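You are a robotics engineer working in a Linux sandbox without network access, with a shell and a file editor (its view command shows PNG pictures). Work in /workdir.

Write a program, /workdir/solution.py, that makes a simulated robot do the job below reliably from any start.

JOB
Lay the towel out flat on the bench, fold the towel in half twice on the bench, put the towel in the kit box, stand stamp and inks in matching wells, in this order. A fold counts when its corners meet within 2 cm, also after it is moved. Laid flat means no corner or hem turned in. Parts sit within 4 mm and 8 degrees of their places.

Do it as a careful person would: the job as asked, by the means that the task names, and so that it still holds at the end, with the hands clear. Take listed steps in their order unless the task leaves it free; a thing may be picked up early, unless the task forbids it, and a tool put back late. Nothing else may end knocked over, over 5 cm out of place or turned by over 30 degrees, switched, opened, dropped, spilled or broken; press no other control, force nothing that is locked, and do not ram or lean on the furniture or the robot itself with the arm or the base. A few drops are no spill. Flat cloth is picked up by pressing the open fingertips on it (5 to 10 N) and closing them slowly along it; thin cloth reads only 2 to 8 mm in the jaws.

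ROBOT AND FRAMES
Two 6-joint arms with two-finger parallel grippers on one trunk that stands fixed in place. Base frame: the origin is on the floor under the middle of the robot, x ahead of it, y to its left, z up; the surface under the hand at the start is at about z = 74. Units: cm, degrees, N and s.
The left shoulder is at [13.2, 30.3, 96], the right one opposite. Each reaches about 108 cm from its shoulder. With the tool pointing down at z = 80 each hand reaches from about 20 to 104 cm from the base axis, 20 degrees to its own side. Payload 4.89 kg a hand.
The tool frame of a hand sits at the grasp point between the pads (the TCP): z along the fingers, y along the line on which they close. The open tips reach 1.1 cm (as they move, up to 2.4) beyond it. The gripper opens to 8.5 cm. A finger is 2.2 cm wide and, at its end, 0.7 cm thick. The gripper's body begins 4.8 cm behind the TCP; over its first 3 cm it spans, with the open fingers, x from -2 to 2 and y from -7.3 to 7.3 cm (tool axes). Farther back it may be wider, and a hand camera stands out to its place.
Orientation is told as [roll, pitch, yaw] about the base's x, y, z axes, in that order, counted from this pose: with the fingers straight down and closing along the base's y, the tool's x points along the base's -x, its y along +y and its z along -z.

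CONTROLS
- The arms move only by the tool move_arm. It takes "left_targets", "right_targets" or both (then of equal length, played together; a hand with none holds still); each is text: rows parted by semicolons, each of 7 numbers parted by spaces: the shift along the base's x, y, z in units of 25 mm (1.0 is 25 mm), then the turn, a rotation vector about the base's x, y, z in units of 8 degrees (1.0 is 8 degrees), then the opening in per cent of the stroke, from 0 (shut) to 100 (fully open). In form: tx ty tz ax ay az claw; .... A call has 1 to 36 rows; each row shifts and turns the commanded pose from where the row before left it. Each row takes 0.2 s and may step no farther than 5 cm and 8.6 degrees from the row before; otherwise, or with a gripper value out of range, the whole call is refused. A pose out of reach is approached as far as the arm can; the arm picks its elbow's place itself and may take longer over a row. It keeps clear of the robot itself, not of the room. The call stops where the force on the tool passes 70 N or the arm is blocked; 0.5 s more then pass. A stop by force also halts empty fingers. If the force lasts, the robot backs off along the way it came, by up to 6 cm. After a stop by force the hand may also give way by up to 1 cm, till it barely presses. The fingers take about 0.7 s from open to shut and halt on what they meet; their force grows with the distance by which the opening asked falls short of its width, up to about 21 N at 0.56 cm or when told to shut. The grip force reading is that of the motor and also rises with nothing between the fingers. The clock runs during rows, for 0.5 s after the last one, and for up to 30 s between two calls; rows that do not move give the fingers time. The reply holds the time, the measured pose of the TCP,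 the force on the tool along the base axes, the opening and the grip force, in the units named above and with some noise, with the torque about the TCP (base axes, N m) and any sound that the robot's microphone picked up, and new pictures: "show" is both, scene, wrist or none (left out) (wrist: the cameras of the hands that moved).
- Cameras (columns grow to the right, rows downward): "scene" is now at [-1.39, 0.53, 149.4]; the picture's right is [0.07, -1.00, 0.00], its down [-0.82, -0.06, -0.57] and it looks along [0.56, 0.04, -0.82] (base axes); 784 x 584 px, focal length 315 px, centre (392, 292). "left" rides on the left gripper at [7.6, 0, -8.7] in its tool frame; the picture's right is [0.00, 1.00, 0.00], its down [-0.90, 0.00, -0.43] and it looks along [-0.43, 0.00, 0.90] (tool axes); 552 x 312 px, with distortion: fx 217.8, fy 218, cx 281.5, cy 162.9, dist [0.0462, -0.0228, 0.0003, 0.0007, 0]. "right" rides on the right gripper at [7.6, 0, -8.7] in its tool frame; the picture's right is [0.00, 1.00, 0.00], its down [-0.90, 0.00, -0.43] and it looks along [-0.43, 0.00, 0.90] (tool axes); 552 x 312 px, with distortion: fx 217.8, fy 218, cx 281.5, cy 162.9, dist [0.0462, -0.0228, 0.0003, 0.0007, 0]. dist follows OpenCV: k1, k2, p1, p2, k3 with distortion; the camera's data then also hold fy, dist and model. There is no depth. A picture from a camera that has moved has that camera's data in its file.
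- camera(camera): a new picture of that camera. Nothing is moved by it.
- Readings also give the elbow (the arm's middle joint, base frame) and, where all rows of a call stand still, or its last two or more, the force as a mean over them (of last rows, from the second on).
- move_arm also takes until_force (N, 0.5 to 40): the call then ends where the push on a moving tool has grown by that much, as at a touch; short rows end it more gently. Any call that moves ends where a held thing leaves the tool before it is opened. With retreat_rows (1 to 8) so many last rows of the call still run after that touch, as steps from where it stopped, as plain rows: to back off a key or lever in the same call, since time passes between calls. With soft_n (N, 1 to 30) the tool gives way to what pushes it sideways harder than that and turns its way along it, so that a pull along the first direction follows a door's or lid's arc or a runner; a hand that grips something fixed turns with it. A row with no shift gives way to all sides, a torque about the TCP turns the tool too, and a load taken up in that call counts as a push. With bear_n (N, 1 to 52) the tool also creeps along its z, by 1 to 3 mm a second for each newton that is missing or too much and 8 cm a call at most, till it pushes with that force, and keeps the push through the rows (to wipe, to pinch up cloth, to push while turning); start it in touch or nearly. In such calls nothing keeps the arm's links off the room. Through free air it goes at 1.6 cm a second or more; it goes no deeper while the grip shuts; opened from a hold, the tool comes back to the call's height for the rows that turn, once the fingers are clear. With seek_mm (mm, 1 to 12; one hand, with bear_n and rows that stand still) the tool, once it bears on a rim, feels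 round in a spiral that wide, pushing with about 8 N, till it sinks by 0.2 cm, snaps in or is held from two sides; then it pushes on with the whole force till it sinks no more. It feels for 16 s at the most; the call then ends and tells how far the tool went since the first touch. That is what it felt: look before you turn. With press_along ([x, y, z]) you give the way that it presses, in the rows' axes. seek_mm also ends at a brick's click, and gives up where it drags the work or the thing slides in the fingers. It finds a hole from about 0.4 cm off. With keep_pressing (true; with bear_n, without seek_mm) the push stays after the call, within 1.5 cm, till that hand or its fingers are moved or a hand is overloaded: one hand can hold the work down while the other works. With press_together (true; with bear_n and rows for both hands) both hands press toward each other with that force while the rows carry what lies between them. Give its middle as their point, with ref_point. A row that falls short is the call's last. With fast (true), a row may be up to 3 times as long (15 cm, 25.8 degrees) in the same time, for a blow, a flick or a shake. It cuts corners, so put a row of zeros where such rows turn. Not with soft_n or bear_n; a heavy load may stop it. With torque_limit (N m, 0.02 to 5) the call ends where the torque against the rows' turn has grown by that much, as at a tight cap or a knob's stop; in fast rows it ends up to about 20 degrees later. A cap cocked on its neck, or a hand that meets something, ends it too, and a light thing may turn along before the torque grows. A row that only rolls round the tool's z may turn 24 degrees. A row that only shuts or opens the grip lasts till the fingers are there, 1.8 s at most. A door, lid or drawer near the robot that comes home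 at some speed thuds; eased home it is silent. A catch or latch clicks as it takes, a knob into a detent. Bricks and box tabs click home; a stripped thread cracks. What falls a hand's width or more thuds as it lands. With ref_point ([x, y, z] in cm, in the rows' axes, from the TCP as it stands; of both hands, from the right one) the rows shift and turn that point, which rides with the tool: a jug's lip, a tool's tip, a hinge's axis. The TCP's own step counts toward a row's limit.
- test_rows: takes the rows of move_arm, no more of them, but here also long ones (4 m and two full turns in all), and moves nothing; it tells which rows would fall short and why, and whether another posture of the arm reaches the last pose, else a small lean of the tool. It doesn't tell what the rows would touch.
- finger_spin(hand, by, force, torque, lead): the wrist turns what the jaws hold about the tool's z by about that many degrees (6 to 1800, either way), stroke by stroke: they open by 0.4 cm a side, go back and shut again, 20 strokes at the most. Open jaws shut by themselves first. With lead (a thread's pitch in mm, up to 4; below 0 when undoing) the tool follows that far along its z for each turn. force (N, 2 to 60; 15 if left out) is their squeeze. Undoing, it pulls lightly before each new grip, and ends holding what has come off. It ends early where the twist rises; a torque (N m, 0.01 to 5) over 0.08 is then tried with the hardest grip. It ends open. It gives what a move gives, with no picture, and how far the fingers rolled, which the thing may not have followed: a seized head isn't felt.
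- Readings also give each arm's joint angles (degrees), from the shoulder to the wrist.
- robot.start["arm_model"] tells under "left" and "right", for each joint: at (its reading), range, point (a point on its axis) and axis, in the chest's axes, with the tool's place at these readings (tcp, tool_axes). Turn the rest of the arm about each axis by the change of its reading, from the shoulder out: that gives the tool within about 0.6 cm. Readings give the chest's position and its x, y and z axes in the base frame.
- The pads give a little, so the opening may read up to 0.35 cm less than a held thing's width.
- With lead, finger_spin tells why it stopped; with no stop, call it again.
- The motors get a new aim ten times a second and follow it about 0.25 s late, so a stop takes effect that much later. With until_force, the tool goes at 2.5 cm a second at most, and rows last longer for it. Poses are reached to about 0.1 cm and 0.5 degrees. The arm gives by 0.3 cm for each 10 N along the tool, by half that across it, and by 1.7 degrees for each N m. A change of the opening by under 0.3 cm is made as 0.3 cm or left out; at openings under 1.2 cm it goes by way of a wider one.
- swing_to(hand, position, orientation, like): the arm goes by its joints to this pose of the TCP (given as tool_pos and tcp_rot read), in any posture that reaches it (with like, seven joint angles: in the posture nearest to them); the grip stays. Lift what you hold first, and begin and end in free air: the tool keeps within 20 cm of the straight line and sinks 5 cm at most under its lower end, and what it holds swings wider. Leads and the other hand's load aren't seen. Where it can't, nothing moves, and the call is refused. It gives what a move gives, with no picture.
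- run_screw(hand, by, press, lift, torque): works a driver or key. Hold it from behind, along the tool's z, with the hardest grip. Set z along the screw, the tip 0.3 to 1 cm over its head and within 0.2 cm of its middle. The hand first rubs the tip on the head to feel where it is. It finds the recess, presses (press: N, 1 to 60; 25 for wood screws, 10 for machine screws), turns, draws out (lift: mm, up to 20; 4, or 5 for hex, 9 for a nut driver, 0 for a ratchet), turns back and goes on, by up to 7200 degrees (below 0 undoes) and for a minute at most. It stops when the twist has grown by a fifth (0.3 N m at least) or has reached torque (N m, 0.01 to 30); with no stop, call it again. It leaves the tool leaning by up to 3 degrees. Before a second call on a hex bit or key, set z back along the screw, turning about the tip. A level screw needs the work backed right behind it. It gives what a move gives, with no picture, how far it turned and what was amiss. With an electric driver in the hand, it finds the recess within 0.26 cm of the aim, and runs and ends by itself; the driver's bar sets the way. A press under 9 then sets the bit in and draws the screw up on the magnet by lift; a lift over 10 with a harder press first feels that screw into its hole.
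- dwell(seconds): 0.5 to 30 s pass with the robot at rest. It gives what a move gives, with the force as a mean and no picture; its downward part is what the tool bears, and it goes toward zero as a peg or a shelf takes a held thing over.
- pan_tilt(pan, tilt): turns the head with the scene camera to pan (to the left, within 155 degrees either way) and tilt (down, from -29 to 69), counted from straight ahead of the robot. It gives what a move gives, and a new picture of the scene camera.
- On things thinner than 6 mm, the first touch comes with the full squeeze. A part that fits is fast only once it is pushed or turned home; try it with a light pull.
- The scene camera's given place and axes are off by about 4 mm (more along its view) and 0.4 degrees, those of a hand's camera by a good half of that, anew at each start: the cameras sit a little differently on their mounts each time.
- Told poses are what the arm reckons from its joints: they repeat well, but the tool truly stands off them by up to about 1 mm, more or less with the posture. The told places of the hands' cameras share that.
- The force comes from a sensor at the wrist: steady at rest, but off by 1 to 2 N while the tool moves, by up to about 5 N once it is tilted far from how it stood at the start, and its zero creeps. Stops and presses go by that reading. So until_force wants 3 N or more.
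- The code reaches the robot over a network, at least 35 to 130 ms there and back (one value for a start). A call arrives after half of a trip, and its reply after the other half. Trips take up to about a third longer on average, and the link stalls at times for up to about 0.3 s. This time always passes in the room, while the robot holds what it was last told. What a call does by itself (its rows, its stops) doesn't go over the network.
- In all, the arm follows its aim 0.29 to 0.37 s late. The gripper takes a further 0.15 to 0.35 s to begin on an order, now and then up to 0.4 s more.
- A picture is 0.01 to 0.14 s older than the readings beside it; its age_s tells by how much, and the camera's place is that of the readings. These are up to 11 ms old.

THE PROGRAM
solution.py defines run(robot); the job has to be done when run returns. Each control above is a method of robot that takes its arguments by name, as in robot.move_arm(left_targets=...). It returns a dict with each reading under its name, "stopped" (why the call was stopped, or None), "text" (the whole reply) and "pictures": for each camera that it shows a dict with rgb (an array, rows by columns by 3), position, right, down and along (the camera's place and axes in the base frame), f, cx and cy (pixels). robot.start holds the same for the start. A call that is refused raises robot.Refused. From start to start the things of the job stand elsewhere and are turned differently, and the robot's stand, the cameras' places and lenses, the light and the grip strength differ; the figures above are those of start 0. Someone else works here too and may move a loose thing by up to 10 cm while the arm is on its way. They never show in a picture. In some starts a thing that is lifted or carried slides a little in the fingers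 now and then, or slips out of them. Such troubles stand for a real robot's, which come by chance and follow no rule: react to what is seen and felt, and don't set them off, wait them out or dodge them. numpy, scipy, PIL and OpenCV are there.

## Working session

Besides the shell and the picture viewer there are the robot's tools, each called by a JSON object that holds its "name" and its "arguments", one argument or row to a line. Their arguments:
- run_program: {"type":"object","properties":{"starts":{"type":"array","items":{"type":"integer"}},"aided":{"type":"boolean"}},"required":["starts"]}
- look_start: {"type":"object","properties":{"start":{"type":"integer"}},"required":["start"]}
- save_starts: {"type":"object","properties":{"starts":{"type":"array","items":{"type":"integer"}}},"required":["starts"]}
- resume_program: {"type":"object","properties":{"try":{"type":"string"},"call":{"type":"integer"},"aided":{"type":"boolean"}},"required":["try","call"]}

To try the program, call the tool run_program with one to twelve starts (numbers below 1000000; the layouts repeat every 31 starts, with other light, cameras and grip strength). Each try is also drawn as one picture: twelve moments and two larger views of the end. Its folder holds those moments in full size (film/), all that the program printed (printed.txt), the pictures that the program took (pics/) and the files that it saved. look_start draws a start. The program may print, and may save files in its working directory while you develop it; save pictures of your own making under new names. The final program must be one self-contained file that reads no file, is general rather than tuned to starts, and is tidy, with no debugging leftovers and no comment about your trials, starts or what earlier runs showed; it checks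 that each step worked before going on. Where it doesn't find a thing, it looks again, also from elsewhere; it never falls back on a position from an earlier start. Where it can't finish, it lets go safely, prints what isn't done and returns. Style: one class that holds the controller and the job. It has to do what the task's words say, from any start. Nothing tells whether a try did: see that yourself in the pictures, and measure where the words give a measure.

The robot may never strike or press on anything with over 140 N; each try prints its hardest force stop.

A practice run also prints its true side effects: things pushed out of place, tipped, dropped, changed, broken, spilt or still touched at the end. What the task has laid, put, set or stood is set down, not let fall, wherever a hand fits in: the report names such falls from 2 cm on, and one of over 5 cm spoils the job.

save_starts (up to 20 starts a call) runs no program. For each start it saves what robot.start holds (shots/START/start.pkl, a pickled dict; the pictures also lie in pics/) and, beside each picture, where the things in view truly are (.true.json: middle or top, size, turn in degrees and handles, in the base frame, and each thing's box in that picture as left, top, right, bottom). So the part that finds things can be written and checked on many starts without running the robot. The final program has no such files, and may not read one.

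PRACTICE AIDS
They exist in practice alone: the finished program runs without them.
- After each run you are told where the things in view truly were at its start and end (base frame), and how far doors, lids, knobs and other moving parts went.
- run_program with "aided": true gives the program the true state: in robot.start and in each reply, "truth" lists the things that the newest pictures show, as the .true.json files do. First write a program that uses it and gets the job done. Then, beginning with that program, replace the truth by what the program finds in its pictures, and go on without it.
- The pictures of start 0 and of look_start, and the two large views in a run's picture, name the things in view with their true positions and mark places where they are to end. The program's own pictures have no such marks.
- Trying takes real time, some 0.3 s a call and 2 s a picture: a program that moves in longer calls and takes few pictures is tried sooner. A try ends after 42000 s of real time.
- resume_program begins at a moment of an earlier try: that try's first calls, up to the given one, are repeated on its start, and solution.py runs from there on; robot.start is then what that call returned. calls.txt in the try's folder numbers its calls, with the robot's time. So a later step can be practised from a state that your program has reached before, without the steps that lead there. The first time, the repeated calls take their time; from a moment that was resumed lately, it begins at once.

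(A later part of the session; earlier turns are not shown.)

```bash
cd /workdir; cat > tmp/z.py <<'E'
import pickle,sys,glob,re,numpy as np
np.set_printoptions(precision=1,suppress=True,linewidth=200)
def recs(run):
    f=open(f'runs/{run}/states.pkl','rb'); R=[]
    while 1:
        try: R.append(pickle.load(f))
        except EOFError: return R
for run in sys.argv[1:]:
    R={r[0]:r for r in recs(run)}; print(run)
    for l in open(f'runs/{run}/log.txt'):
        w=l.split()
        if l.startswith('>> SEEN'):
            t=R[int(w[2])][3]['towel']; K=np.array(t['own_corners'])
            if t['lies_open']>0.85: print('  ',w[2],t['lies_open'],'Z',K[:,2]-74.1,np.linalg.norm(np.diff(np.vstack([K,K[:1]])[:,:2],axis=0),axis=1)-[47.3,34.4,47.3,34.4],end=' ')
            else: print('  ',w[2],t['lies_open'],end=' ')
            print()
        elif l.startswith('>> pinch'): print('      ',*re.findall(r'[lr] w [\d.]+ c\d',l))
        elif l.startswith('>> iron'): print('       iron')
E
python3 tmp/z.py $(ls runs | grep ^016 | head -5) | tr '\n' '|' | sed 's/|       / > /g; s/|/\n/g' | cut -c1-200
```

```text
016_start0
   11 0.18  > l w 0.0 c2 > l w 0.32 c2
   37 0.42  > l w 0.2 c2 r w 0.2 c0
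   55 0.57  > l w 0.0 c2 r w 0.29 c3 > l w 0.32 c2
   79 0.88 Z [0.  1.8 1.7 1.3] [-4.2 -5.2 -7.8 -2.3]  > l w 0.07 c1 r w 0.13 c0 > l w 0.32 c1 r w 0.23 c0
   107 0.29  > l w 0.0 c0 > l w 0.29 c0
   131 0.33  > l w 0.23 c0 r w 0.0 c2 > r w 1.08 c2
   159 0.57  > l w 0.29 c0 r w 0.2 c1
   177 0.96 Z [2.3 0.  0.1 1.4] [-3.2  0.1 -1.9 -3.8]  > iron > iron
   191 0.99 Z [0.9 0.  0.  1.9] [-0.2 -0.1 -0.7 -0.6] 
016_start1
   11 0.15  > l w 0.0 c2 > l w 0.34 c2
   31 0.35  > l w 0.0 c2 r w 0.23 c3 > l w 0.3 c2
   57 0.91 Z [0.  0.  1.9 0.2] [ 0.2 -6.2 -1.8  0.1]  > l w 0.19 c1 r w 0.11 c0 > r w 0.23 c0
   81 0.98 Z [0.6 0.8 0.  0. ] [-2.5 -1.7 -0.1 -0.9]  > iron > iron > iron > iron > iron > iron > iron
016_start11
   11 0.17  > l w 0.15 c0 > l w 0.34 c3
   36 0.42  > l w 0.19 c3 r w 0.19 c1
   56 0.55  > l w 0.23 c3 r w 0.15 c2 > r w 0.19 c2
   80 0.98 Z [0.3 0.6 0.  0.9] [-1.5 -0.9 -2.2 -0.9]  > iron > iron > iron > iron > iron > iron
016_start16
   15 0.14  > l w 0.0 c2 > l w 0.29 c2
   41 0.38  > l w 0.19 c2 r w 0.26 c3
   57 0.97 Z [0.  0.  1.4 0.2] [-0.1 -0.5 -6.3 -5.7]  > iron > iron
   71 0.99 Z [0.  0.  1.5 2.3] [-0.5 -0.5 -2.7 -1.1]  > iron > iron > iron > iron > iron > iron > iron > iron
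016_start17
   11 0.19  > l w 0.16 c0
   25 0.34  > l w 0.05 c0 r w 0.21 c2 > l w 0.29 c0
   51 0.56  > l w 0.21 c3 r w 0.21 c2
   72 0.91 Z [0.8 0.  0.  0.6] [-0.5  0.2 -0.3 -8.6] 
   82 0.96 Z [0.7 0.  0.  0. ] [-1.8 -0.4  0.2 -2.9]  > iron > iron
   100 0.99 Z [0.3 0.  0.  0. ] [-0.5  0.   0.1 -0.1]  > iron > iron > iron > iron > iron > iron > iron
```

```bash
cd /workdir; cat > tmp/z2.py <<'E'
import pickle,sys,glob,re,numpy as np
sys.path.insert(0,'dev'); from off import *
j=job(0); rows=[]
for run in sorted(r for a in sys.argv[1:] for r in glob.glob('runs/'+a+'*')):
    try: R={r[0]:r for r in recs(run)}
    except Exception: continue
    last={}; done=False
    for l in open(run+'/log.txt'):
        w=l.split()
        if l.startswith('>> pinch') and w[2].isdigit():
            for h,x,c,v in re.findall(r'([lr]) w ([\d.]+) c(\d) \[([^\]]*)\]',l): last[h]=(float(x),int(c),np.array(v.split(),float),int(w[2]))
        elif l.startswith('>> spread done'): done=True
        elif l.startswith('>> SEEN'):
            t=R[int(w[2])][3].get('towel')
            if t and done and t['lies_open']>0.85 and len(last)==2:
                K=np.array(t['own_corners']); 
                for h,(x,c,v,n) in last.items():
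                    if np.linalg.norm(v)<3.5: rows.append((x,c%2,K[c,2]-74.1,np.linalg.norm(K[c,:2]-K[c^1,:2])-47.3,np.linalg.norm(K[c,:2]-K[3-c,:2])-34.4,h=='r'))
            last={}; done=False
A=np.array(rows); print(len(A))
for lo,hi in((0.1,0.175),(0.175,0.215),(0.215,0.27),(0.27,0.4),(0.4,3)):
  for p in (0,1):
    m=(A[:,0]>=lo)&(A[:,0]<hi)&(A[:,1]==p); print(lo,hi,'par',p,m.sum(),'Z',np.sort(A[m,2]).round(1))
E
python3 tmp/z2.py 015 016 017 030 031 034
```

```text
222
0.1 0.175 par 0 16 Z [0.  0.  0.2 0.2 0.3 0.3 0.5 0.5 0.6 0.7 0.8 0.8 0.9 1.  1.5 2.5]
0.1 0.175 par 1 12 Z [0.  0.  0.  0.  0.  0.  0.  0.  0.8 0.8 1.  1. ]
0.175 0.215 par 0 55 Z [0.  0.  0.  0.  0.  0.  0.  0.  0.  0.  0.  0.  0.  0.  0.  0.1 0.2 0.2 0.4 0.5 0.7 0.8 0.8 0.9 1.  1.1 1.1 1.2 1.2 1.2 1.2 1.2 1.2 1.2 1.3 1.3 1.3 1.3 1.3 1.3 1.3 1.3 1.4 1.4 1.4 1.5 1.5 1.6 1.6
 1.6 1.7 1.7 1.8 1.9 2. ]
0.175 0.215 par 1 32 Z [0.  0.  0.  0.  0.  0.  0.  0.  0.  0.  0.  0.  0.2 0.2 0.4 0.4 0.6 0.8 0.8 0.8 0.8 0.9 0.9 1.  1.2 1.3 1.4 1.5 1.6 1.9 1.9 2.1]
0.215 0.27 par 0 23 Z [0.  0.  0.  0.  0.2 0.3 0.4 0.6 0.8 0.9 1.  1.2 1.2 1.2 1.3 1.3 1.3 1.3 1.3 1.4 1.5 1.6 2.3]
0.215 0.27 par 1 44 Z [0.  0.  0.  0.  0.  0.2 0.3 0.3 0.4 0.5 0.5 0.7 0.7 0.8 0.8 0.8 0.9 0.9 0.9 0.9 0.9 0.9 1.  1.  1.  1.  1.  1.1 1.1 1.1 1.2 1.2 1.3 1.3 1.3 1.5 1.5 1.5 1.7 1.8 2.  2.  2.  2.7]
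0.27 0.4 par 0 16 Z [0.  0.2 0.5 0.7 0.8 0.8 1.2 1.4 1.6 1.7 1.7 1.9 2.  2.3 2.5 3.7]
0.27 0.4 par 1 21 Z [0.  0.  0.4 0.7 0.7 0.8 0.8 0.8 0.9 1.  1.  1.2 1.2 1.3 1.3 1.3 1.4 1.4 1.5 2.2 2.3]
0.4 3 par 0 3 Z [0.  0.7 1.4]
0.4 3 par 1 0 Z []
```

```bash
cd /workdir; awk '/SEEN 237/{f=1} /SEEN 301/{f=0} f' runs/034_start15/log.txt | grep -v "look_at\|close_up\|touch_down" | cut -c1-220; grep '@site' runs/034*/log.txt; rm -f tmp/a.png; python3 dev/seq.py 034_start12 034_start26 034_start0
```

```text
>> SEEN 237 area 100 true 0.99 [34.  47.8 34.5 47. ] [0.4 0.5 0.2 1.9] 1.9 Z [0.  0.  0.7 2.3] [45.3 33.2 46.7 33.7]
244 t566 r1755 take/pinch/stroke  l[63.3,45.4,74.1,44.2,1.6,-1.4] F[-1.5,1.9,9.9] w0.18 r[62.9,2.0,74.2,-43.8,1.7,1.5] F[-1.5,-1.8,8.9] w0.15 
245 t568 r1760 take/pinch/lift  l[63.3,45.3,75.3,44.2,1.5,-1.4] F[0.8,-0.3,-0.2] w0.18 r[62.9,2.0,75.3,-43.8,1.6,1.5] F[0.0,0.5,-1.0] w0.15 
>> pinch 245 l w 0.18 c3 [0.2 0.2 3.1] lean 2 sw 0 r w 0.15 c2 [ 0.1 -0.2  0.6] lean 2 sw 0
246 t569 r1764 take/release/set_jaws  r[62.9,2.0,75.3,-43.8,1.2,1.2] F[0.1,-0.2,-0.6] w1.55 
247 t571 r1771 spread/take/release  r[60.5,-0.5,82.0,-43.7,0.3,0.3] F[-0.4,0.0,-0.7] w1.55 
248 t573 r1778 release/shake_off/set_jaws  r[60.5,-0.5,82.0,-43.7,0.3,0.3] F[-0.2,-0.1,-0.6] w8.51 
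249 t574 r1784 release/shake_off/lift  r[60.5,-0.6,87.0,-43.7,0.3,0.3] F[0.2,0.0,-0.6] w8.51 
   TOWEL  [[94.8,47.3,74.1],[93.8,1.8,74.4],[61.6,1.0,75.4],[63.0,45.3,78.4]] 0.97 78.4
254 t584 r1823 take/pinch/stroke  r[64.8,3.7,74.1,-50.0,1.6,1.6] F[-1.9,-1.9,7.4] w0.18 
255 t586 r1829 take/pinch/lift  r[64.8,3.7,75.2,-50.0,1.3,1.5] F[-0.2,-0.1,-1.0] w0.18 
>> pinch 255 r w 0.18 c2 [0.  0.  2.8] lean 2 sw 0
256 t590 r1848 lay_flat/spread/carry  l[78.0,43.5,112.4,90.0,0.1,-0.1] F[0.8,1.0,0.4] w0.18 r[78.0,3.3,112.4,-90.1,7.8,4.5] F[-0.3,0.3,-1.3] w0.18 
257 t592 r1855 lay_flat/spread/tauten  l[78.0,45.3,112.4,90.0,0.1,-0.2] F[0.9,-1.1,-0.2] w0.18 r[78.0,3.4,112.4,-90.0,8.3,4.7] F[-0.2,1.4,-0.9] w0.18 stopped in row 6 (left hand): the force on the tool changed by as much
258 t596 r1868 lay_flat/spread/carry  l[98.2,45.4,109.4,89.9,19.6,1.0] F[1.4,-0.6,-0.7] w0.18 r[98.2,4.6,109.4,-89.9,38.6,19.7] F[0.0,-1.1,-1.0] w0.18 
259 t601 r1893 lay_flat/spread/carry  l[62.4,45.3,75.0,45.2,24.4,-24.7] F[1.8,-1.0,0.0] w0.18 r[62.3,4.7,75.0,-45.0,24.8,24.8] F[0.4,-0.9,-2.0] w0.18 
260 t603 r1898 spread/release/set_jaws  l[62.4,45.3,75.0,45.2,24.4,-24.7] F[1.6,-1.1,0.4] w1.59 r[62.3,4.7,75.0,-45.0,24.8,24.8] F[0.8,-1.1,-1.9] w1.59 
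261 t605 r1901 lay_flat/spread/release  l[59.8,47.8,82.0,44.9,0.1,-0.0] F[0.1,0.5,0.2] w1.59 r[59.9,2.1,82.0,-45.1,0.1,-0.0] F[-0.1,-0.4,-0.2] w1.59 
262 t608 r1902 release/shake_off/set_jaws  l[59.8,47.8,82.0,44.9,0.1,-0.0] F[0.4,0.4,-0.1] w8.51 r[59.9,2.1,82.0,-45.1,0.1,-0.0] F[-0.1,-0.3,-0.3] w8.51 
263 t609 r1903 release/shake_off/lift  l[59.8,47.8,87.0,44.9,0.1,-0.0] F[0.5,0.4,-0.2] w8.51 r[59.9,2.2,87.0,-45.1,0.1,-0.0] F[0.0,-0.3,-0.1] w8.51 
   TOWEL  [[91.6,48.3,74.1],[90.3,2.8,74.1],[59.2,2.3,75.1],[60.3,46.6,76.2]] 0.9 77.0
>> spread done 263
266 t618 r1908 travel/make_way/park  r[47.9,-38.0,100.0,-0.0,-0.1,0.2] F[0.0,-0.1,-0.6] w8.51 
>> SEEN 268 area 91 true 0.9 [30.7 46.6 32.1 47.6] [0.6 0.6 0.8 2.5] 1.7 Z [0.  0.  1.  2.1] [45.5 31.1 44.3 31.3]
275 t637 r1951 take/pinch/stroke  l[90.1,46.6,74.1,-46.1,-1.1,-1.3] F[1.3,1.3,6.5] w0.15 r[90.3,6.5,74.5,-114.7,7.6,21.1] F[2.9,-0.6,8.5] w0.18 
276 t639 r1962 take/pinch/lift  l[89.9,46.5,75.2,-46.2,-1.3,-1.4] F[0.3,-0.2,0.1] w0.11 r[90.0,6.6,75.4,-114.8,7.1,20.8] F[-0.2,-0.3,-2.3] w0.15 
>> pinch 276 l w 0.11 c0 [-0.   0.3 -0. ] lean 2 sw 0 r w 0.15 c1 [ 0.9 -2.2  0.5] lean 22 sw 0
277 t640 r1969 take/release/set_jaws  l[89.9,46.5,75.2,-46.2,-1.3,-1.4] F[0.5,-0.3,0.3] w1.63 r[90.0,6.6,75.4,-114.7,7.1,20.9] F[-0.2,-0.1,-2.5] w1.55 
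278 t642 r1974 spread/take/release  l[92.4,48.9,82.0,-46.2,-0.3,-0.3] F[0.2,-0.2,-0.7] w1.63 r[93.2,5.1,82.0,-115.0,15.9,8.2] F[0.3,-0.7,-1.6] w1.55 
279 t645 r1975 release/shake_off/set_jaws  l[92.5,48.9,82.0,-46.2,-0.1,-0.2] F[0.3,0.3,-0.1] w8.51 r[93.2,5.1,82.0,-115.0,15.9,8.2] F[0.0,-0.9,-1.3] w8.51 
280 t646 r1977 release/shake_off/lift  l[92.5,48.9,87.0,-46.2,-0.1,-0.2] F[0.6,0.3,-0.7] w8.51 r[93.2,5.1,87.0,-115.0,16.9,8.7] F[0.1,-0.6,-1.5] w8.51 
   TOWEL  [[91.3,48.2,74.1],[90.7,3.3,74.6],[59.1,2.3,75.1],[60.2,46.7,76.1]] 0.9 76.9
287 t659 r2025 take/pinch/stroke  l[88.3,45.2,74.1,-45.2,-1.1,-1.3] F[1.9,1.8,8.8] w0.22 r[87.8,6.2,74.4,-119.6,5.6,13.3] F[2.3,-1.4,8.3] w0.33 
288 t661 r2035 take/pinch/lift  l[88.2,45.2,75.2,-45.3,-1.3,-1.4] F[-0.1,-0.5,-0.1] w0.18 r[87.6,6.3,75.2,-119.6,5.3,13.2] F[0.2,-0.3,-1.8] w0.33 
>> pinch 288 l w 0.18 c0 [ 0.  -0.5  0.1] lean 2 sw 0 r w 0.33 c1 [ 0.1 -0.6  0.5] lean 14 sw 0
289 t665 r2067 lay_flat/spread/carry  l[78.0,40.8,112.4,-89.9,-0.2,0.1] F[1.0,0.2,-0.3] w0.18 r[78.0,3.4,112.4,-90.0,7.6,4.9] F[0.3,-0.2,-0.9] w0.33 
290 t668 r2081 lay_flat/spread/tauten  l[78.0,43.5,112.4,-89.8,-0.2,-0.0] F[0.9,-1.2,0.5] w0.18 r[78.0,3.5,112.4,-90.2,8.0,5.3] F[-0.2,1.7,-0.4] w0.33 stopped in row 8 (left hand): the force on the tool changed by as muc
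291 t671 r2106 lay_flat/spread/carry  l[98.2,44.4,109.4,-90.1,19.7,0.8] F[1.0,-0.6,-0.2] w0.22 r[98.2,5.5,109.4,-90.0,39.4,20.5] F[0.1,-1.0,-1.3] w0.33 
292 t677 r2149 lay_flat/spread/carry  l[62.4,44.4,75.0,-134.9,24.3,-24.7] F[1.3,-1.0,1.0] w0.18 r[62.3,5.6,75.0,-44.8,24.9,25.0] F[0.1,-0.5,-2.1] w0.33 
293 t678 r2158 spread/release/set_jaws  l[62.3,44.3,75.0,-135.0,24.6,-24.5] F[1.2,-1.3,0.9] w1.59 r[62.3,5.6,75.0,-44.8,24.9,25.0] F[0.1,-0.7,-1.9] w1.59 
294 t681 r2166 lay_flat/spread/release  l[59.8,46.8,82.0,-134.7,-0.3,-0.1] F[1.1,-0.2,-0.7] w1.59 r[59.8,3.1,82.0,-44.7,0.2,-0.4] F[0.1,-0.4,-0.4] w1.59 
295 t683 r2167 release/shake_off/set_jaws  l[59.8,46.8,81.9,-135.1,-0.3,-0.1] F[0.8,-0.2,-0.4] w8.51 r[59.8,3.1,82.0,-44.7,0.2,-0.4] F[-0.1,-0.2,-0.6] w8.51 
296 t684 r2168 release/shake_off/lift  l[59.8,46.8,86.9,-135.1,-0.3,-0.1] F[0.3,0.0,-0.4] w8.51 r[59.8,3.1,87.0,-44.7,0.2,-0.4] F[-0.1,-0.3,-0.3] w8.51 
   TOWEL  [[60.2,46.1,75.4],[61.5,4.6,75.4],[87.9,-0.3,74.1],[85.3,43.5,74.1]] 0.85 75.5
>> spread done 296
299 t691 r2174 travel/make_way/park  r[48.0,-38.0,100.0,0.1,-0.2,0.3] F[0.2,0.2,-0.4] w8.51 
runs/034_start0/log.txt:>> @site [84.  1.] 0.0
runs/034_start12/log.txt:>> @site [79. -2.] 0.0
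runs/034_start15/log.txt:>> @site [78. 25.] 0.0
runs/034_start16/log.txt:>> @site [89.  3.] 0.0
runs/034_start17/log.txt:>> @site [86. 29.] -10.0
runs/034_start22/log.txt:>> @site [90.  0.] 0.0
runs/034_start26/log.txt:>> @site [79. 24.] -20.0
runs/034_start29/log.txt:>> @site [71. -6.] 0.0
runs/034_start3/log.txt:>> @site [66. 29.] 0.0
runs/034_start4/log.txt:>> @site [69. 35.] 0.0
runs/034_start7/log.txt:>> @site [66. 24.] 0.0
runs/034_start9/log.txt:>> @site [74. 20.] 0.0
```

View /workdir/tmp/a.png

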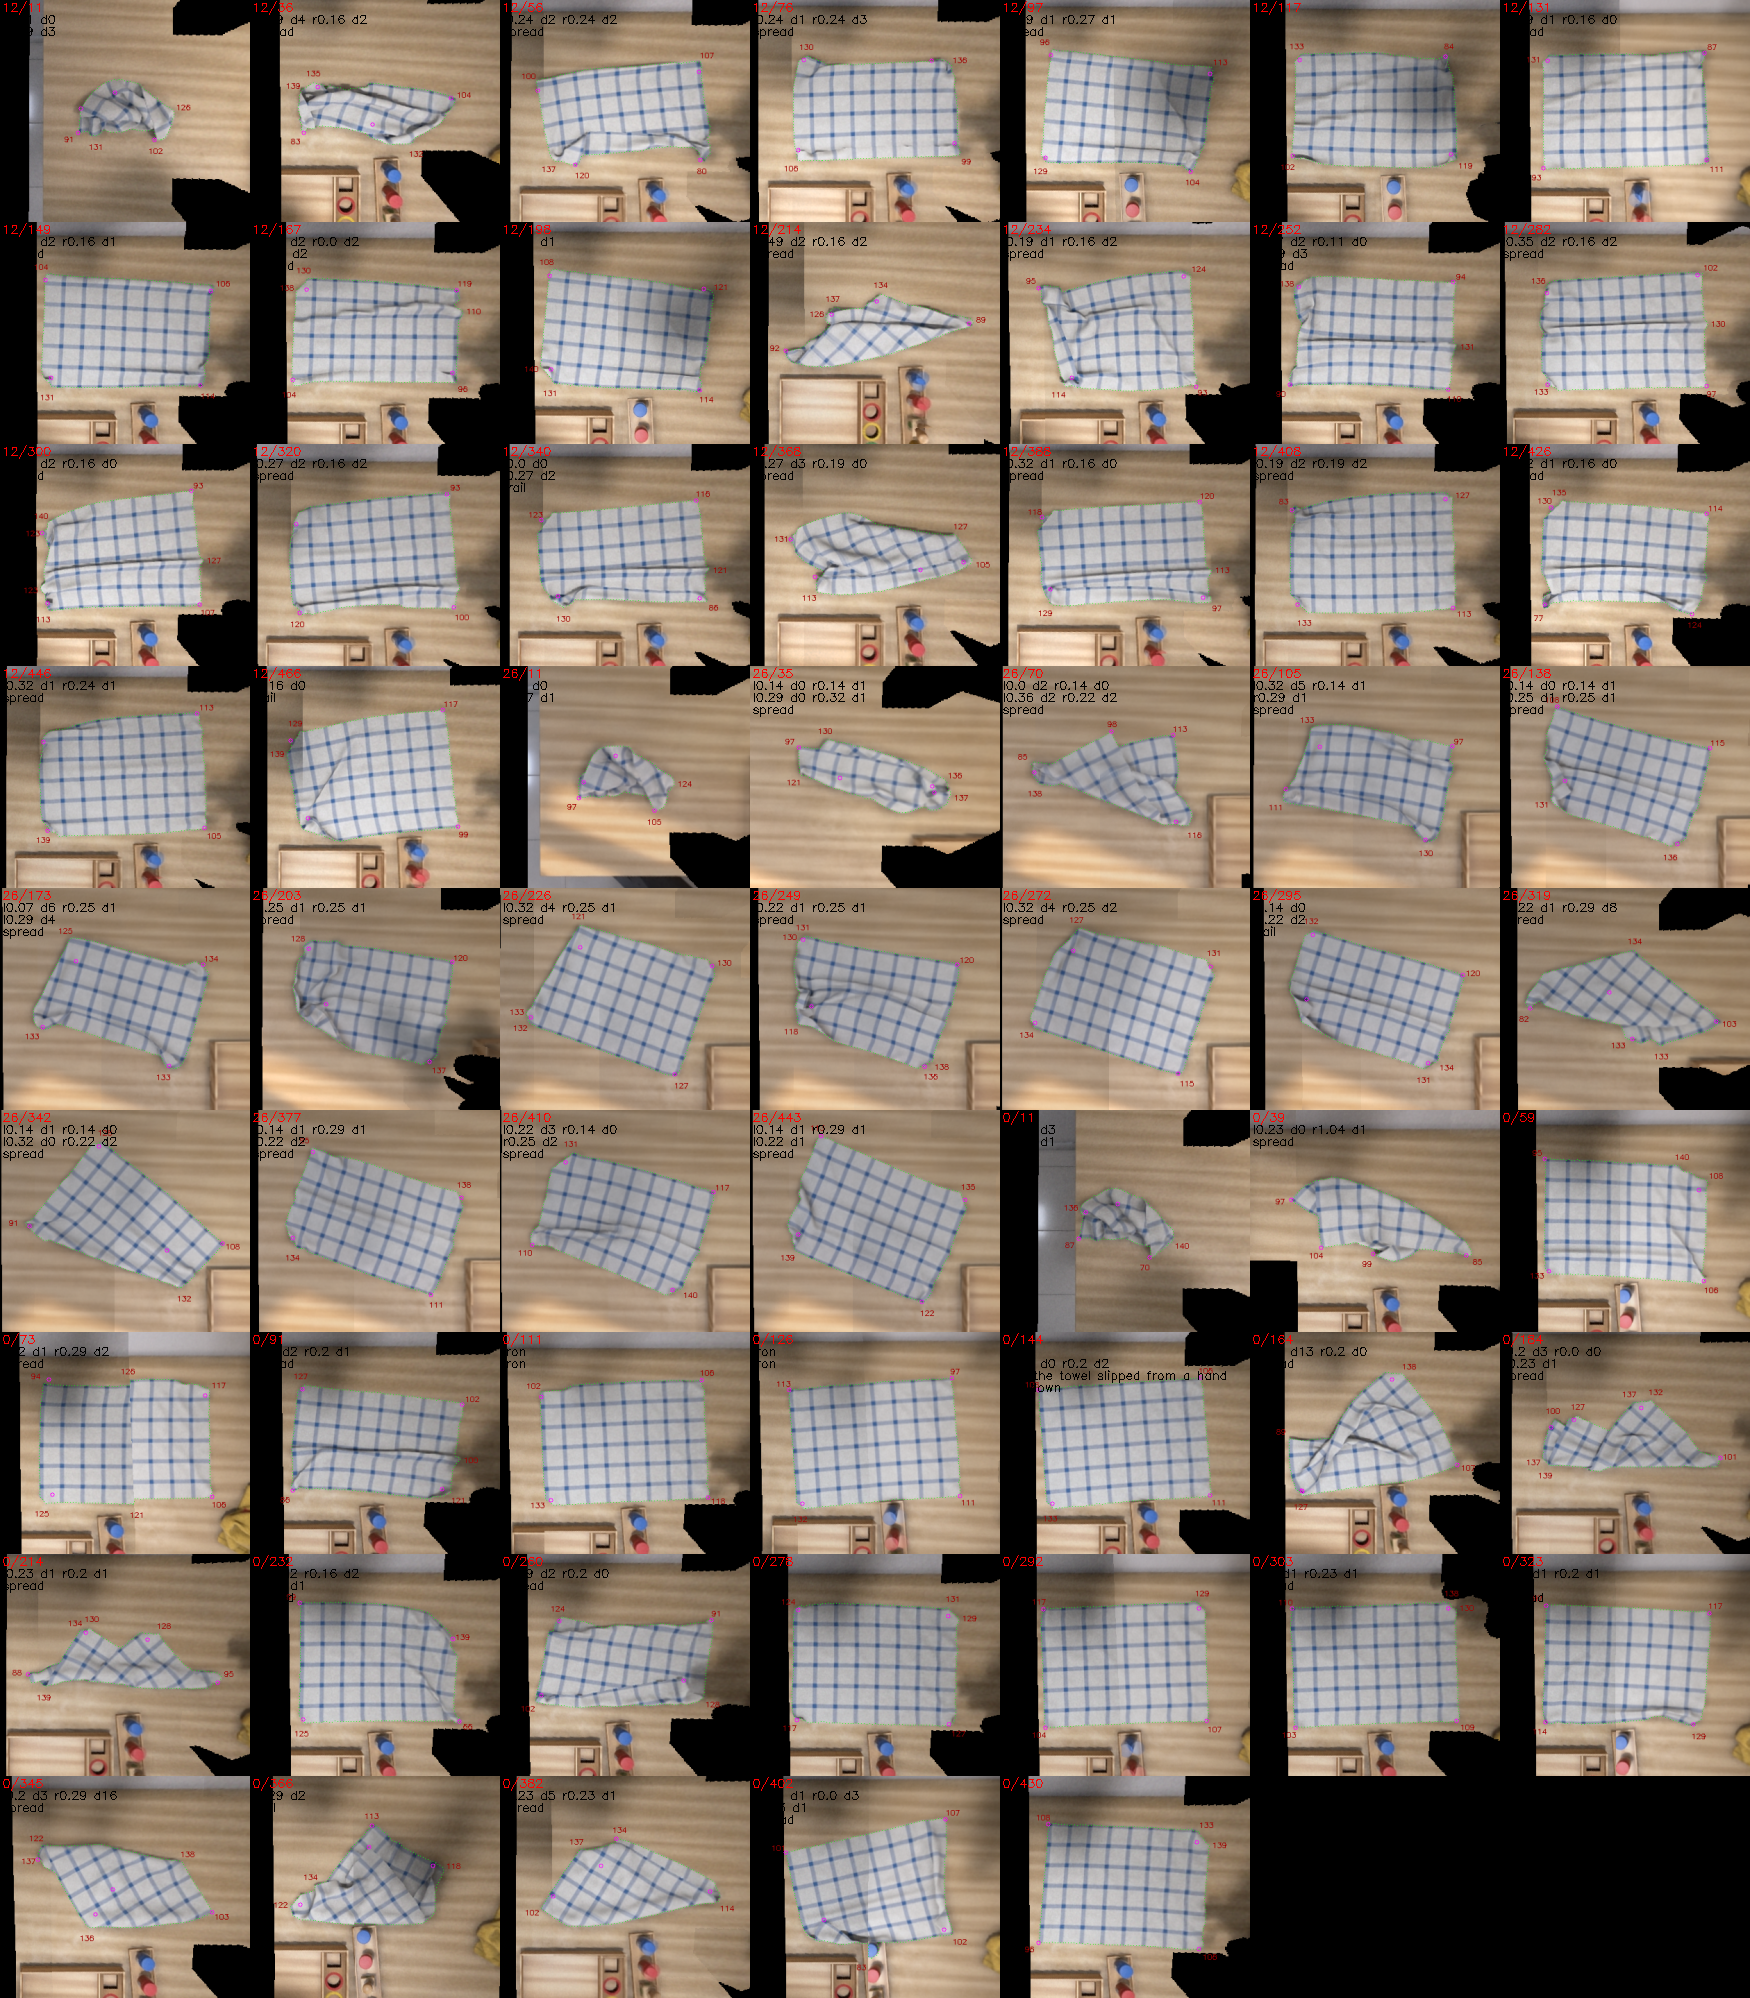

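```bash
cd /workdir; cat dev/ed.py; python3 - <<'E'
import re
p='src/50_towel_hold.py'; s=open(p).read()
s=s.replace("""            paths[hand] = [self.shifted(last + part * (self.pose(hand) - last), -lead * self.site.ahead)
                           for part, lead in ((0.88, 3.5), (0.5, 3.0))]
            paths[hand] += [self.shifted(last, 2.5 * self.site.ahead, BENCH_Z + 2.5), last]
""","""            halfway = self.shifted((self.pose(hand) + last) / 2, -1.5 * self.site.ahead)
            paths[hand] = [halfway, self.shifted(last, 2.5 * self.site.ahead, BENCH_Z + 2.5), last]
""")
open(p,'w').write(s)
E
cat > dev/x2.py <<'E'
def K_(j):
    j.call('camera',camera='scene'); return np.array(j.truth['towel']['own_corners'])
@guarded
def run(j):
    j.survey(); log('>> @site',j.site.centre,j.site.angle)
    laid=[]
    for k in range(4):
        try:
            shape=j.find_towel()
            if j.truth['towel']['lies_open']>0.85: break
            g=j.best_pair(shape,laid)
            if g: laid=j.spread(g)
            else: j.draw_out(shape)
        except RuntimeError: j.put_down()
    else:
        shape=j.find_towel()
        if j.truth['towel']['lies_open']<0.8: return
    C=j.corners_of(shape)['near']; K=K_(j)
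    idx={h:np.linalg.norm(K[:,:2]-C[h].point,axis=1).argmin() for h in HANDS}
    def rep(tag):
        K=K_(j); log('>> EXP',tag,j.n,*[f"{h[0]} out {(K[idx[h],:2]-C[h].point)@C[h].out:.1f} side {(K[idx[h],:2]-C[h].point)@j.leftward(C[h].out):.1f} z {K[idx[h],2]-74.1:.1f}" for h in HANDS])
    def photo():
        j.travel({h:j.viewpoint(h,c.point-3*c.out,16,[j.pose(h)[3]]) for h,c in C.items()},over=BENCH_Z+6,opening=STROKE)
        for h in HANDS: j.call('camera',camera=h)
    rep('start'); photo()
    for force,rows in((5,5),(5,35),(28,10),(28,35)):
        P={h:j.stance(h,c.point-3.7*c.out,c.out,7.4) for h,c in C.items()}
        P={h:p for h,p in P.items() if p is not None}
        j.touch_down({h:p-[*3.9*C[h].out,0,0,*j.roll_over(-HOVER,1.2)*C[h].out] for h,p in P.items()},dict.fromkeys(P,1.2))
        j.stroke({h:C[h].out for h in P},6.6,5,(1,8,4),-HOVER)
        rep('swept')
        j.send({h:[[0,0,0,0,0,0,100*6.6/STROKE]]*rows for h in P},bear_n=force)
        if rows>30: j.send({h:[[0,0,0,0,0,0,100*6.6/STROKE]]*rows for h in P},bear_n=force)
        rep(f'pressed {force} {rows}')
        for h in P: j.call('camera',camera=h)
        j.lift(P,7); rep('lifted')
        j.call('dwell',seconds=4); rep('waited')
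    photo()
E
dev/build.sh dev/harness.py dev/x2.py
```

```text
def sub(f,a,b):
    f='/workdir/src/'+f if '/' not in f else f
    s=open(f).read(); assert s.count(a)==1,(f,a,s.count(a)); open(f,'w').write(s.replace(a,b))
def method(f,name,new):
    import re
    f='/workdir/src/'+f; s=open(f).read()
    m=re.search(r'(    @staticmethod\n)?    def '+name+r'\(.*?\n(?=\n    (def |@|# ---)|\n*\Z)',s,re.S); assert m,name
    rest=s[m.end():]
    open(f,'w').write(s[:m.start()]+(new.strip('\n')+'\n'+rest if new else rest[1:]))
```

{"name": "run_program", "arguments": {
  "starts": [3,22,16,12,15,9],
  "aided": true
}}

```text
start 3: the program ran to its end; ended at 246 s after 103 calls; force stops 0; side effects: none; picture: runs/035_start3/film.png
truly, at the start (base frame, cm): towel middle [79.0, 38.4, 76.7], its own corners [[74.9, 51.4, 74.1], [85.2, 40.2, 74.1], [67.4, 31.9, 74.1], [78.8, 51.9, 77.3]], 17% lying open; bench top [82.3, -19.5, 74.0], turned -90.0 degrees; kit box top [58.8, -11.2, 74.5], turned -90.0 degrees; dot stamp middle [59.2, -36.7, 77.8], turned 178.0 degrees; red ink pot middle [67.3, -35.8, 76.9], turned -55.0 degrees; yellow ink pot middle [53.2, -38.3, 76.9], turned -82.0 degrees; green ink pot middle [46.7, -39.2, 76.9], turned -82.0 degrees; blue ink pot middle [72.8, -35.6, 76.9], turned -82.0 degrees; ink tray middle [59.8, -37.4, 74.5], turned -82.0 degrees; kit box middle [58.8, -14.5, 75.8], turned -90.0 degrees
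truly, at the end (base frame, cm): towel middle [64.3, 27.4, 74.4], its own corners [[52.5, 0.7, 74.1], [82.5, 36.1, 74.7], [57.3, 56.5, 74.7], [80.3, 17.0, 74.7]], 57% lying open; bench top [82.3, -19.5, 74.0], turned -90.0 degrees; kit box top [58.8, -11.3, 74.5], turned -90.0 degrees; dot stamp middle [59.2, -36.7, 77.8], turned 178.0 degrees; red ink pot middle [67.3, -35.8, 76.9], turned -55.0 degrees; yellow ink pot middle [53.2, -38.3, 76.9], turned -82.0 degrees; green ink pot middle [46.7, -39.2, 76.9], turned -82.0 degrees; blue ink pot middle [72.8, -35.6, 76.9], turned -82.0 degrees; kit box middle [58.8, -14.6, 75.8], turned -90.0 degrees; ink tray middle [59.8, -37.4, 74.5], turned -82.0 degrees

start 22: the program ran to its end; ended at 246 s after 113 calls; force stops 0; side effects: none; picture: runs/035_start22/film.png
truly, at the start (base frame, cm): towel middle [74.1, 66.5, 76.9], its own corners [[65.5, 76.5, 74.1], [79.3, 69.9, 74.2], [66.8, 53.8, 74.1], [70.6, 76.8, 79.0]], 16% lying open; bench top [77.3, 10.5, 74.0], turned -90.0 degrees; kit box top [53.8, 18.8, 74.5], turned -90.0 degrees; dot stamp middle [54.7, -8.7, 77.6], turned 175.0 degrees; red ink pot middle [61.3, -9.2, 76.9], turned -95.0 degrees; yellow ink pot middle [48.2, -8.1, 76.9], turned -95.0 degrees; green ink pot middle [41.6, -7.6, 76.9], turned -95.0 degrees; blue ink pot middle [66.9, -8.7, 76.9], turned -12.0 degrees; ink tray middle [54.7, -8.7, 74.5], turned -95.0 degrees; kit box middle [53.8, 15.5, 75.8], turned -90.0 degrees
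truly, at the end (base frame, cm): towel middle [78.8, 5.9, 75.2], its own corners [[82.7, -22.8, 74.2], [85.1, 13.2, 74.1], [75.0, 32.0, 74.1], [84.7, 6.3, 75.1]], 32% lying open; bench top [77.3, 10.5, 74.0], turned -90.0 degrees; kit box top [53.8, 18.8, 74.5], turned -90.0 degrees; dot stamp middle [54.7, -8.7, 77.6], turned 175.0 degrees; red ink pot middle [61.3, -9.2, 76.9], turned -95.0 degrees; yellow ink pot middle [48.2, -8.1, 76.9], turned -95.0 degrees; green ink pot middle [41.6, -7.6, 76.9], turned -95.0 degrees; blue ink pot middle [66.9, -8.7, 76.9], turned -12.0 degrees; yellow t-shirt middle [72.0, -47.5, 76.2], its own corners (two of the hem, then the upper outer ends) [[66.9, -49.8, 74.3], [72.4, -46.9, 74.2], [75.2, -53.7, 74.1], [67.6, -36.0, 74.1]], the middle of its top edge [76.5, -44.0, 74.2], 22% lying open; ink tray middle [54.7, -8.7, 74.5], turned -95.0 degrees

start 16: the program ran to its end; ended at 208 s after 97 calls; force stops 0; side effects: none; picture: runs/035_start16/film.png
truly, at the start (base frame, cm): towel middle [68.4, 85.1, 77.0], its own corners [[62.0, 96.3, 74.1], [74.4, 87.3, 74.1], [59.4, 74.8, 74.1], [69.8, 95.5, 79.1]], 14% lying open; bench top [72.3, 20.5, 74.0], turned -90.0 degrees; kit box top [48.8, 28.8, 74.5], turned -90.0 degrees; dot stamp middle [53.6, 0.7, 77.6], turned 176.0 degrees; red ink pot middle [60.2, 0.2, 76.9], turned -94.0 degrees; yellow ink pot middle [47.0, 1.2, 76.9], turned -94.0 degrees; green ink pot middle [40.4, 1.6, 76.9], turned -94.0 degrees; blue ink pot middle [66.8, -0.2, 76.9], turned -94.0 degrees; ink tray middle [53.6, 0.7, 74.5], turned -94.0 degrees; kit box middle [48.8, 25.5, 75.8], turned -90.0 degrees
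truly, at the end (base frame, cm): towel middle [83.1, 2.6, 74.3], its own corners [[76.1, 30.2, 74.8], [102.8, -4.9, 74.6], [76.5, -26.7, 74.7], [98.8, 12.0, 74.1]], 60% lying open; bench top [72.3, 20.5, 74.0], turned -90.0 degrees; kit box top [48.8, 28.8, 74.5], turned -90.0 degrees; dot stamp middle [53.6, 0.7, 77.6], turned 176.0 degrees; red ink pot middle [60.2, 0.2, 76.9], turned -94.0 degrees; yellow ink pot middle [47.0, 1.2, 76.9], turned -94.0 degrees; green ink pot middle [40.4, 1.6, 76.9], turned -94.0 degrees; blue ink pot middle [66.8, -0.2, 76.9], turned -94.0 degrees; yellow t-shirt middle [67.0, -37.5, 76.2], its own corners (two of the hem, then the upper outer ends) [[61.9, -39.8, 74.3], [67.4, -36.9, 74.2], [70.2, -43.7, 74.1], [62.6, -26.0, 74.1]], the middle of its top edge [71.5, -34.0, 74.2], 22% lying open; ink tray middle [53.6, 0.7, 74.5], turned -94.0 degrees

start 12: the program ran to its end; ended at 257 s after 134 calls; force stops 0; side effects: none; picture: runs/035_start12/film.png
truly, at the start (base frame, cm): towel middle [57.1, 67.9, 76.3], its own corners [[51.2, 80.2, 74.1], [62.8, 69.7, 74.1], [49.2, 58.2, 74.5], [58.3, 79.4, 75.4]], 19% lying open; bench top [62.3, 10.5, 74.0], turned -90.0 degrees; kit box top [38.8, 18.8, 74.5], turned -90.0 degrees; dot stamp middle [40.7, -8.0, 77.6], turned -177.0 degrees; red ink pot middle [47.3, -7.6, 76.9], turned -87.0 degrees; yellow ink pot middle [34.1, -8.3, 76.9], turned -87.0 degrees; green ink pot middle [27.5, -8.6, 76.9], turned -87.0 degrees; blue ink pot middle [53.9, -7.3, 76.9], turned -87.0 degrees; kit box middle [38.8, 15.5, 75.8], turned -90.0 degrees; ink tray middle [40.7, -8.0, 74.5], turned -87.0 degrees
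truly, at the end (base frame, cm): towel middle [77.3, -1.7, 74.1], its own corners [[95.5, -24.4, 74.1], [92.8, 22.7, 74.1], [58.9, 21.1, 74.1], [61.6, -25.8, 75.1]], 100% lying open; bench top [62.3, 10.5, 74.0], turned -90.0 degrees; kit box top [38.8, 18.8, 74.5], turned -90.0 degrees; dot stamp middle [40.7, -8.0, 77.6], turned -177.0 degrees; red ink pot middle [47.3, -7.6, 76.9], turned -87.0 degrees; yellow ink pot middle [34.1, -8.3, 76.9], turned -87.0 degrees; green ink pot middle [27.5, -8.6, 76.9], turned -87.0 degrees; blue ink pot middle [53.9, -7.3, 76.9], turned -87.0 degrees; kit box middle [38.8, 15.5, 75.8], turned -90.0 degrees; yellow t-shirt middle [57.0, -47.5, 76.2], its own corners (two of the hem, then the upper outer ends) [[51.9, -49.8, 74.3], [57.4, -46.9, 74.2], [60.2, -53.7, 74.1], [52.6, -36.0, 74.1]], the middle of its top edge [61.5, -44.0, 74.2], 22% lying open; ink tray middle [40.7, -8.0, 74.5], turned -87.0 degrees

start 15: the program ran to its end; ended at 221 s after 103 calls; force stops 0; side effects: none; picture: runs/035_start15/film.png
truly, at the start (base frame, cm): towel middle [83.3, 38.6, 76.4], its own corners [[79.0, 51.1, 74.1], [89.6, 38.7, 74.1], [69.8, 28.1, 74.1], [82.5, 49.4, 75.8]], 16% lying open; bench top [97.3, -24.5, 74.0], turned -90.0 degrees; kit box top [73.8, -16.2, 74.5], turned -90.0 degrees; dot stamp middle [74.3, -44.1, 77.6], turned -176.0 degrees; red ink pot middle [80.9, -43.7, 76.9], turned -86.0 degrees; yellow ink pot middle [67.7, -44.6, 76.9], turned -86.0 degrees; green ink pot middle [61.1, -45.1, 76.9], turned -86.0 degrees; blue ink pot middle [87.5, -43.2, 76.9], turned -86.0 degrees; ink tray middle [74.3, -44.1, 74.5], turned -86.0 degrees; kit box middle [73.8, -19.5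, 75.8], turned -90.0 degrees
truly, at the end (base frame, cm): towel middle [75.8, 27.0, 74.5], its own corners [[96.4, 34.1, 74.1], [66.4, -1.4, 75.0], [90.2, 18.5, 74.3], [71.5, 49.1, 75.6]], 57% lying open; bench top [97.3, -24.5, 74.0], turned -90.0 degrees; kit box top [73.6, -16.6, 74.5], turned -89.0 degrees; dot stamp middle [74.3, -44.1, 77.6], turned -176.0 degrees; red ink pot middle [80.9, -43.7, 76.9], turned -86.0 degrees; yellow ink pot middle [67.7, -44.6, 76.9], turned -86.0 degrees; green ink pot middle [61.1, -45.1, 76.9], turned -86.0 degrees; blue ink pot middle [87.5, -43.2, 76.9], turned -86.0 degrees; kit box middle [73.7, -19.9, 75.8], turned -89.0 degrees; ink tray middle [74.3, -44.1, 74.5], turned -86.0 degrees

start 9: the program ran to its end; ended at 262 s after 131 calls; force stops 0; side effects: none; picture: runs/035_start9/film.png
truly, at the start (base frame, cm): towel middle [85.5, 32.2, 76.3], its own corners [[83.5, 45.6, 74.1], [91.1, 31.8, 74.1], [71.7, 26.9, 74.1], [89.0, 45.1, 74.7]], 20% lying open; bench top [92.3, -29.5, 74.0], turned -90.0 degrees; kit box top [68.8, -21.2, 74.5], turned -90.0 degrees; dot stamp middle [72.2, -46.4, 77.6], turned -174.0 degrees; red ink pot middle [78.7, -45.6, 76.9], turned -84.0 degrees; yellow ink pot middle [65.6, -47.1, 76.9], turned -84.0 degrees; green ink pot middle [59.1, -47.8, 76.9], turned -84.0 degrees; blue ink pot middle [85.3, -44.9, 76.9], turned -84.0 degrees; kit box middle [68.8, -24.5, 75.8], turned -90.0 degrees; ink tray middle [72.2, -46.4, 74.5], turned -84.0 degrees
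truly, at the end (base frame, cm): towel middle [67.3, 16.1, 74.1], its own corners [[48.9, -6.1, 75.0], [52.2, 38.5, 74.9], [85.2, 38.9, 75.0], [83.0, -7.6, 74.1]], 97% lying open; kit box top [68.7, -21.6, 74.5], turned -89.0 degrees; dot stamp middle [72.2, -46.4, 77.6], turned -174.0 degrees; red ink pot middle [78.7, -45.6, 76.9], turned -84.0 degrees; yellow ink pot middle [65.6, -47.1, 76.9], turned -84.0 degrees; green ink pot middle [59.1, -47.8, 76.9], turned -84.0 degrees; blue ink pot middle [85.3, -44.9, 76.9], turned -84.0 degrees; kit box middle [68.7, -24.9, 75.8], turned -89.0 degrees; ink tray middle [72.2, -46.4, 74.5], turned -84.0 degrees
```

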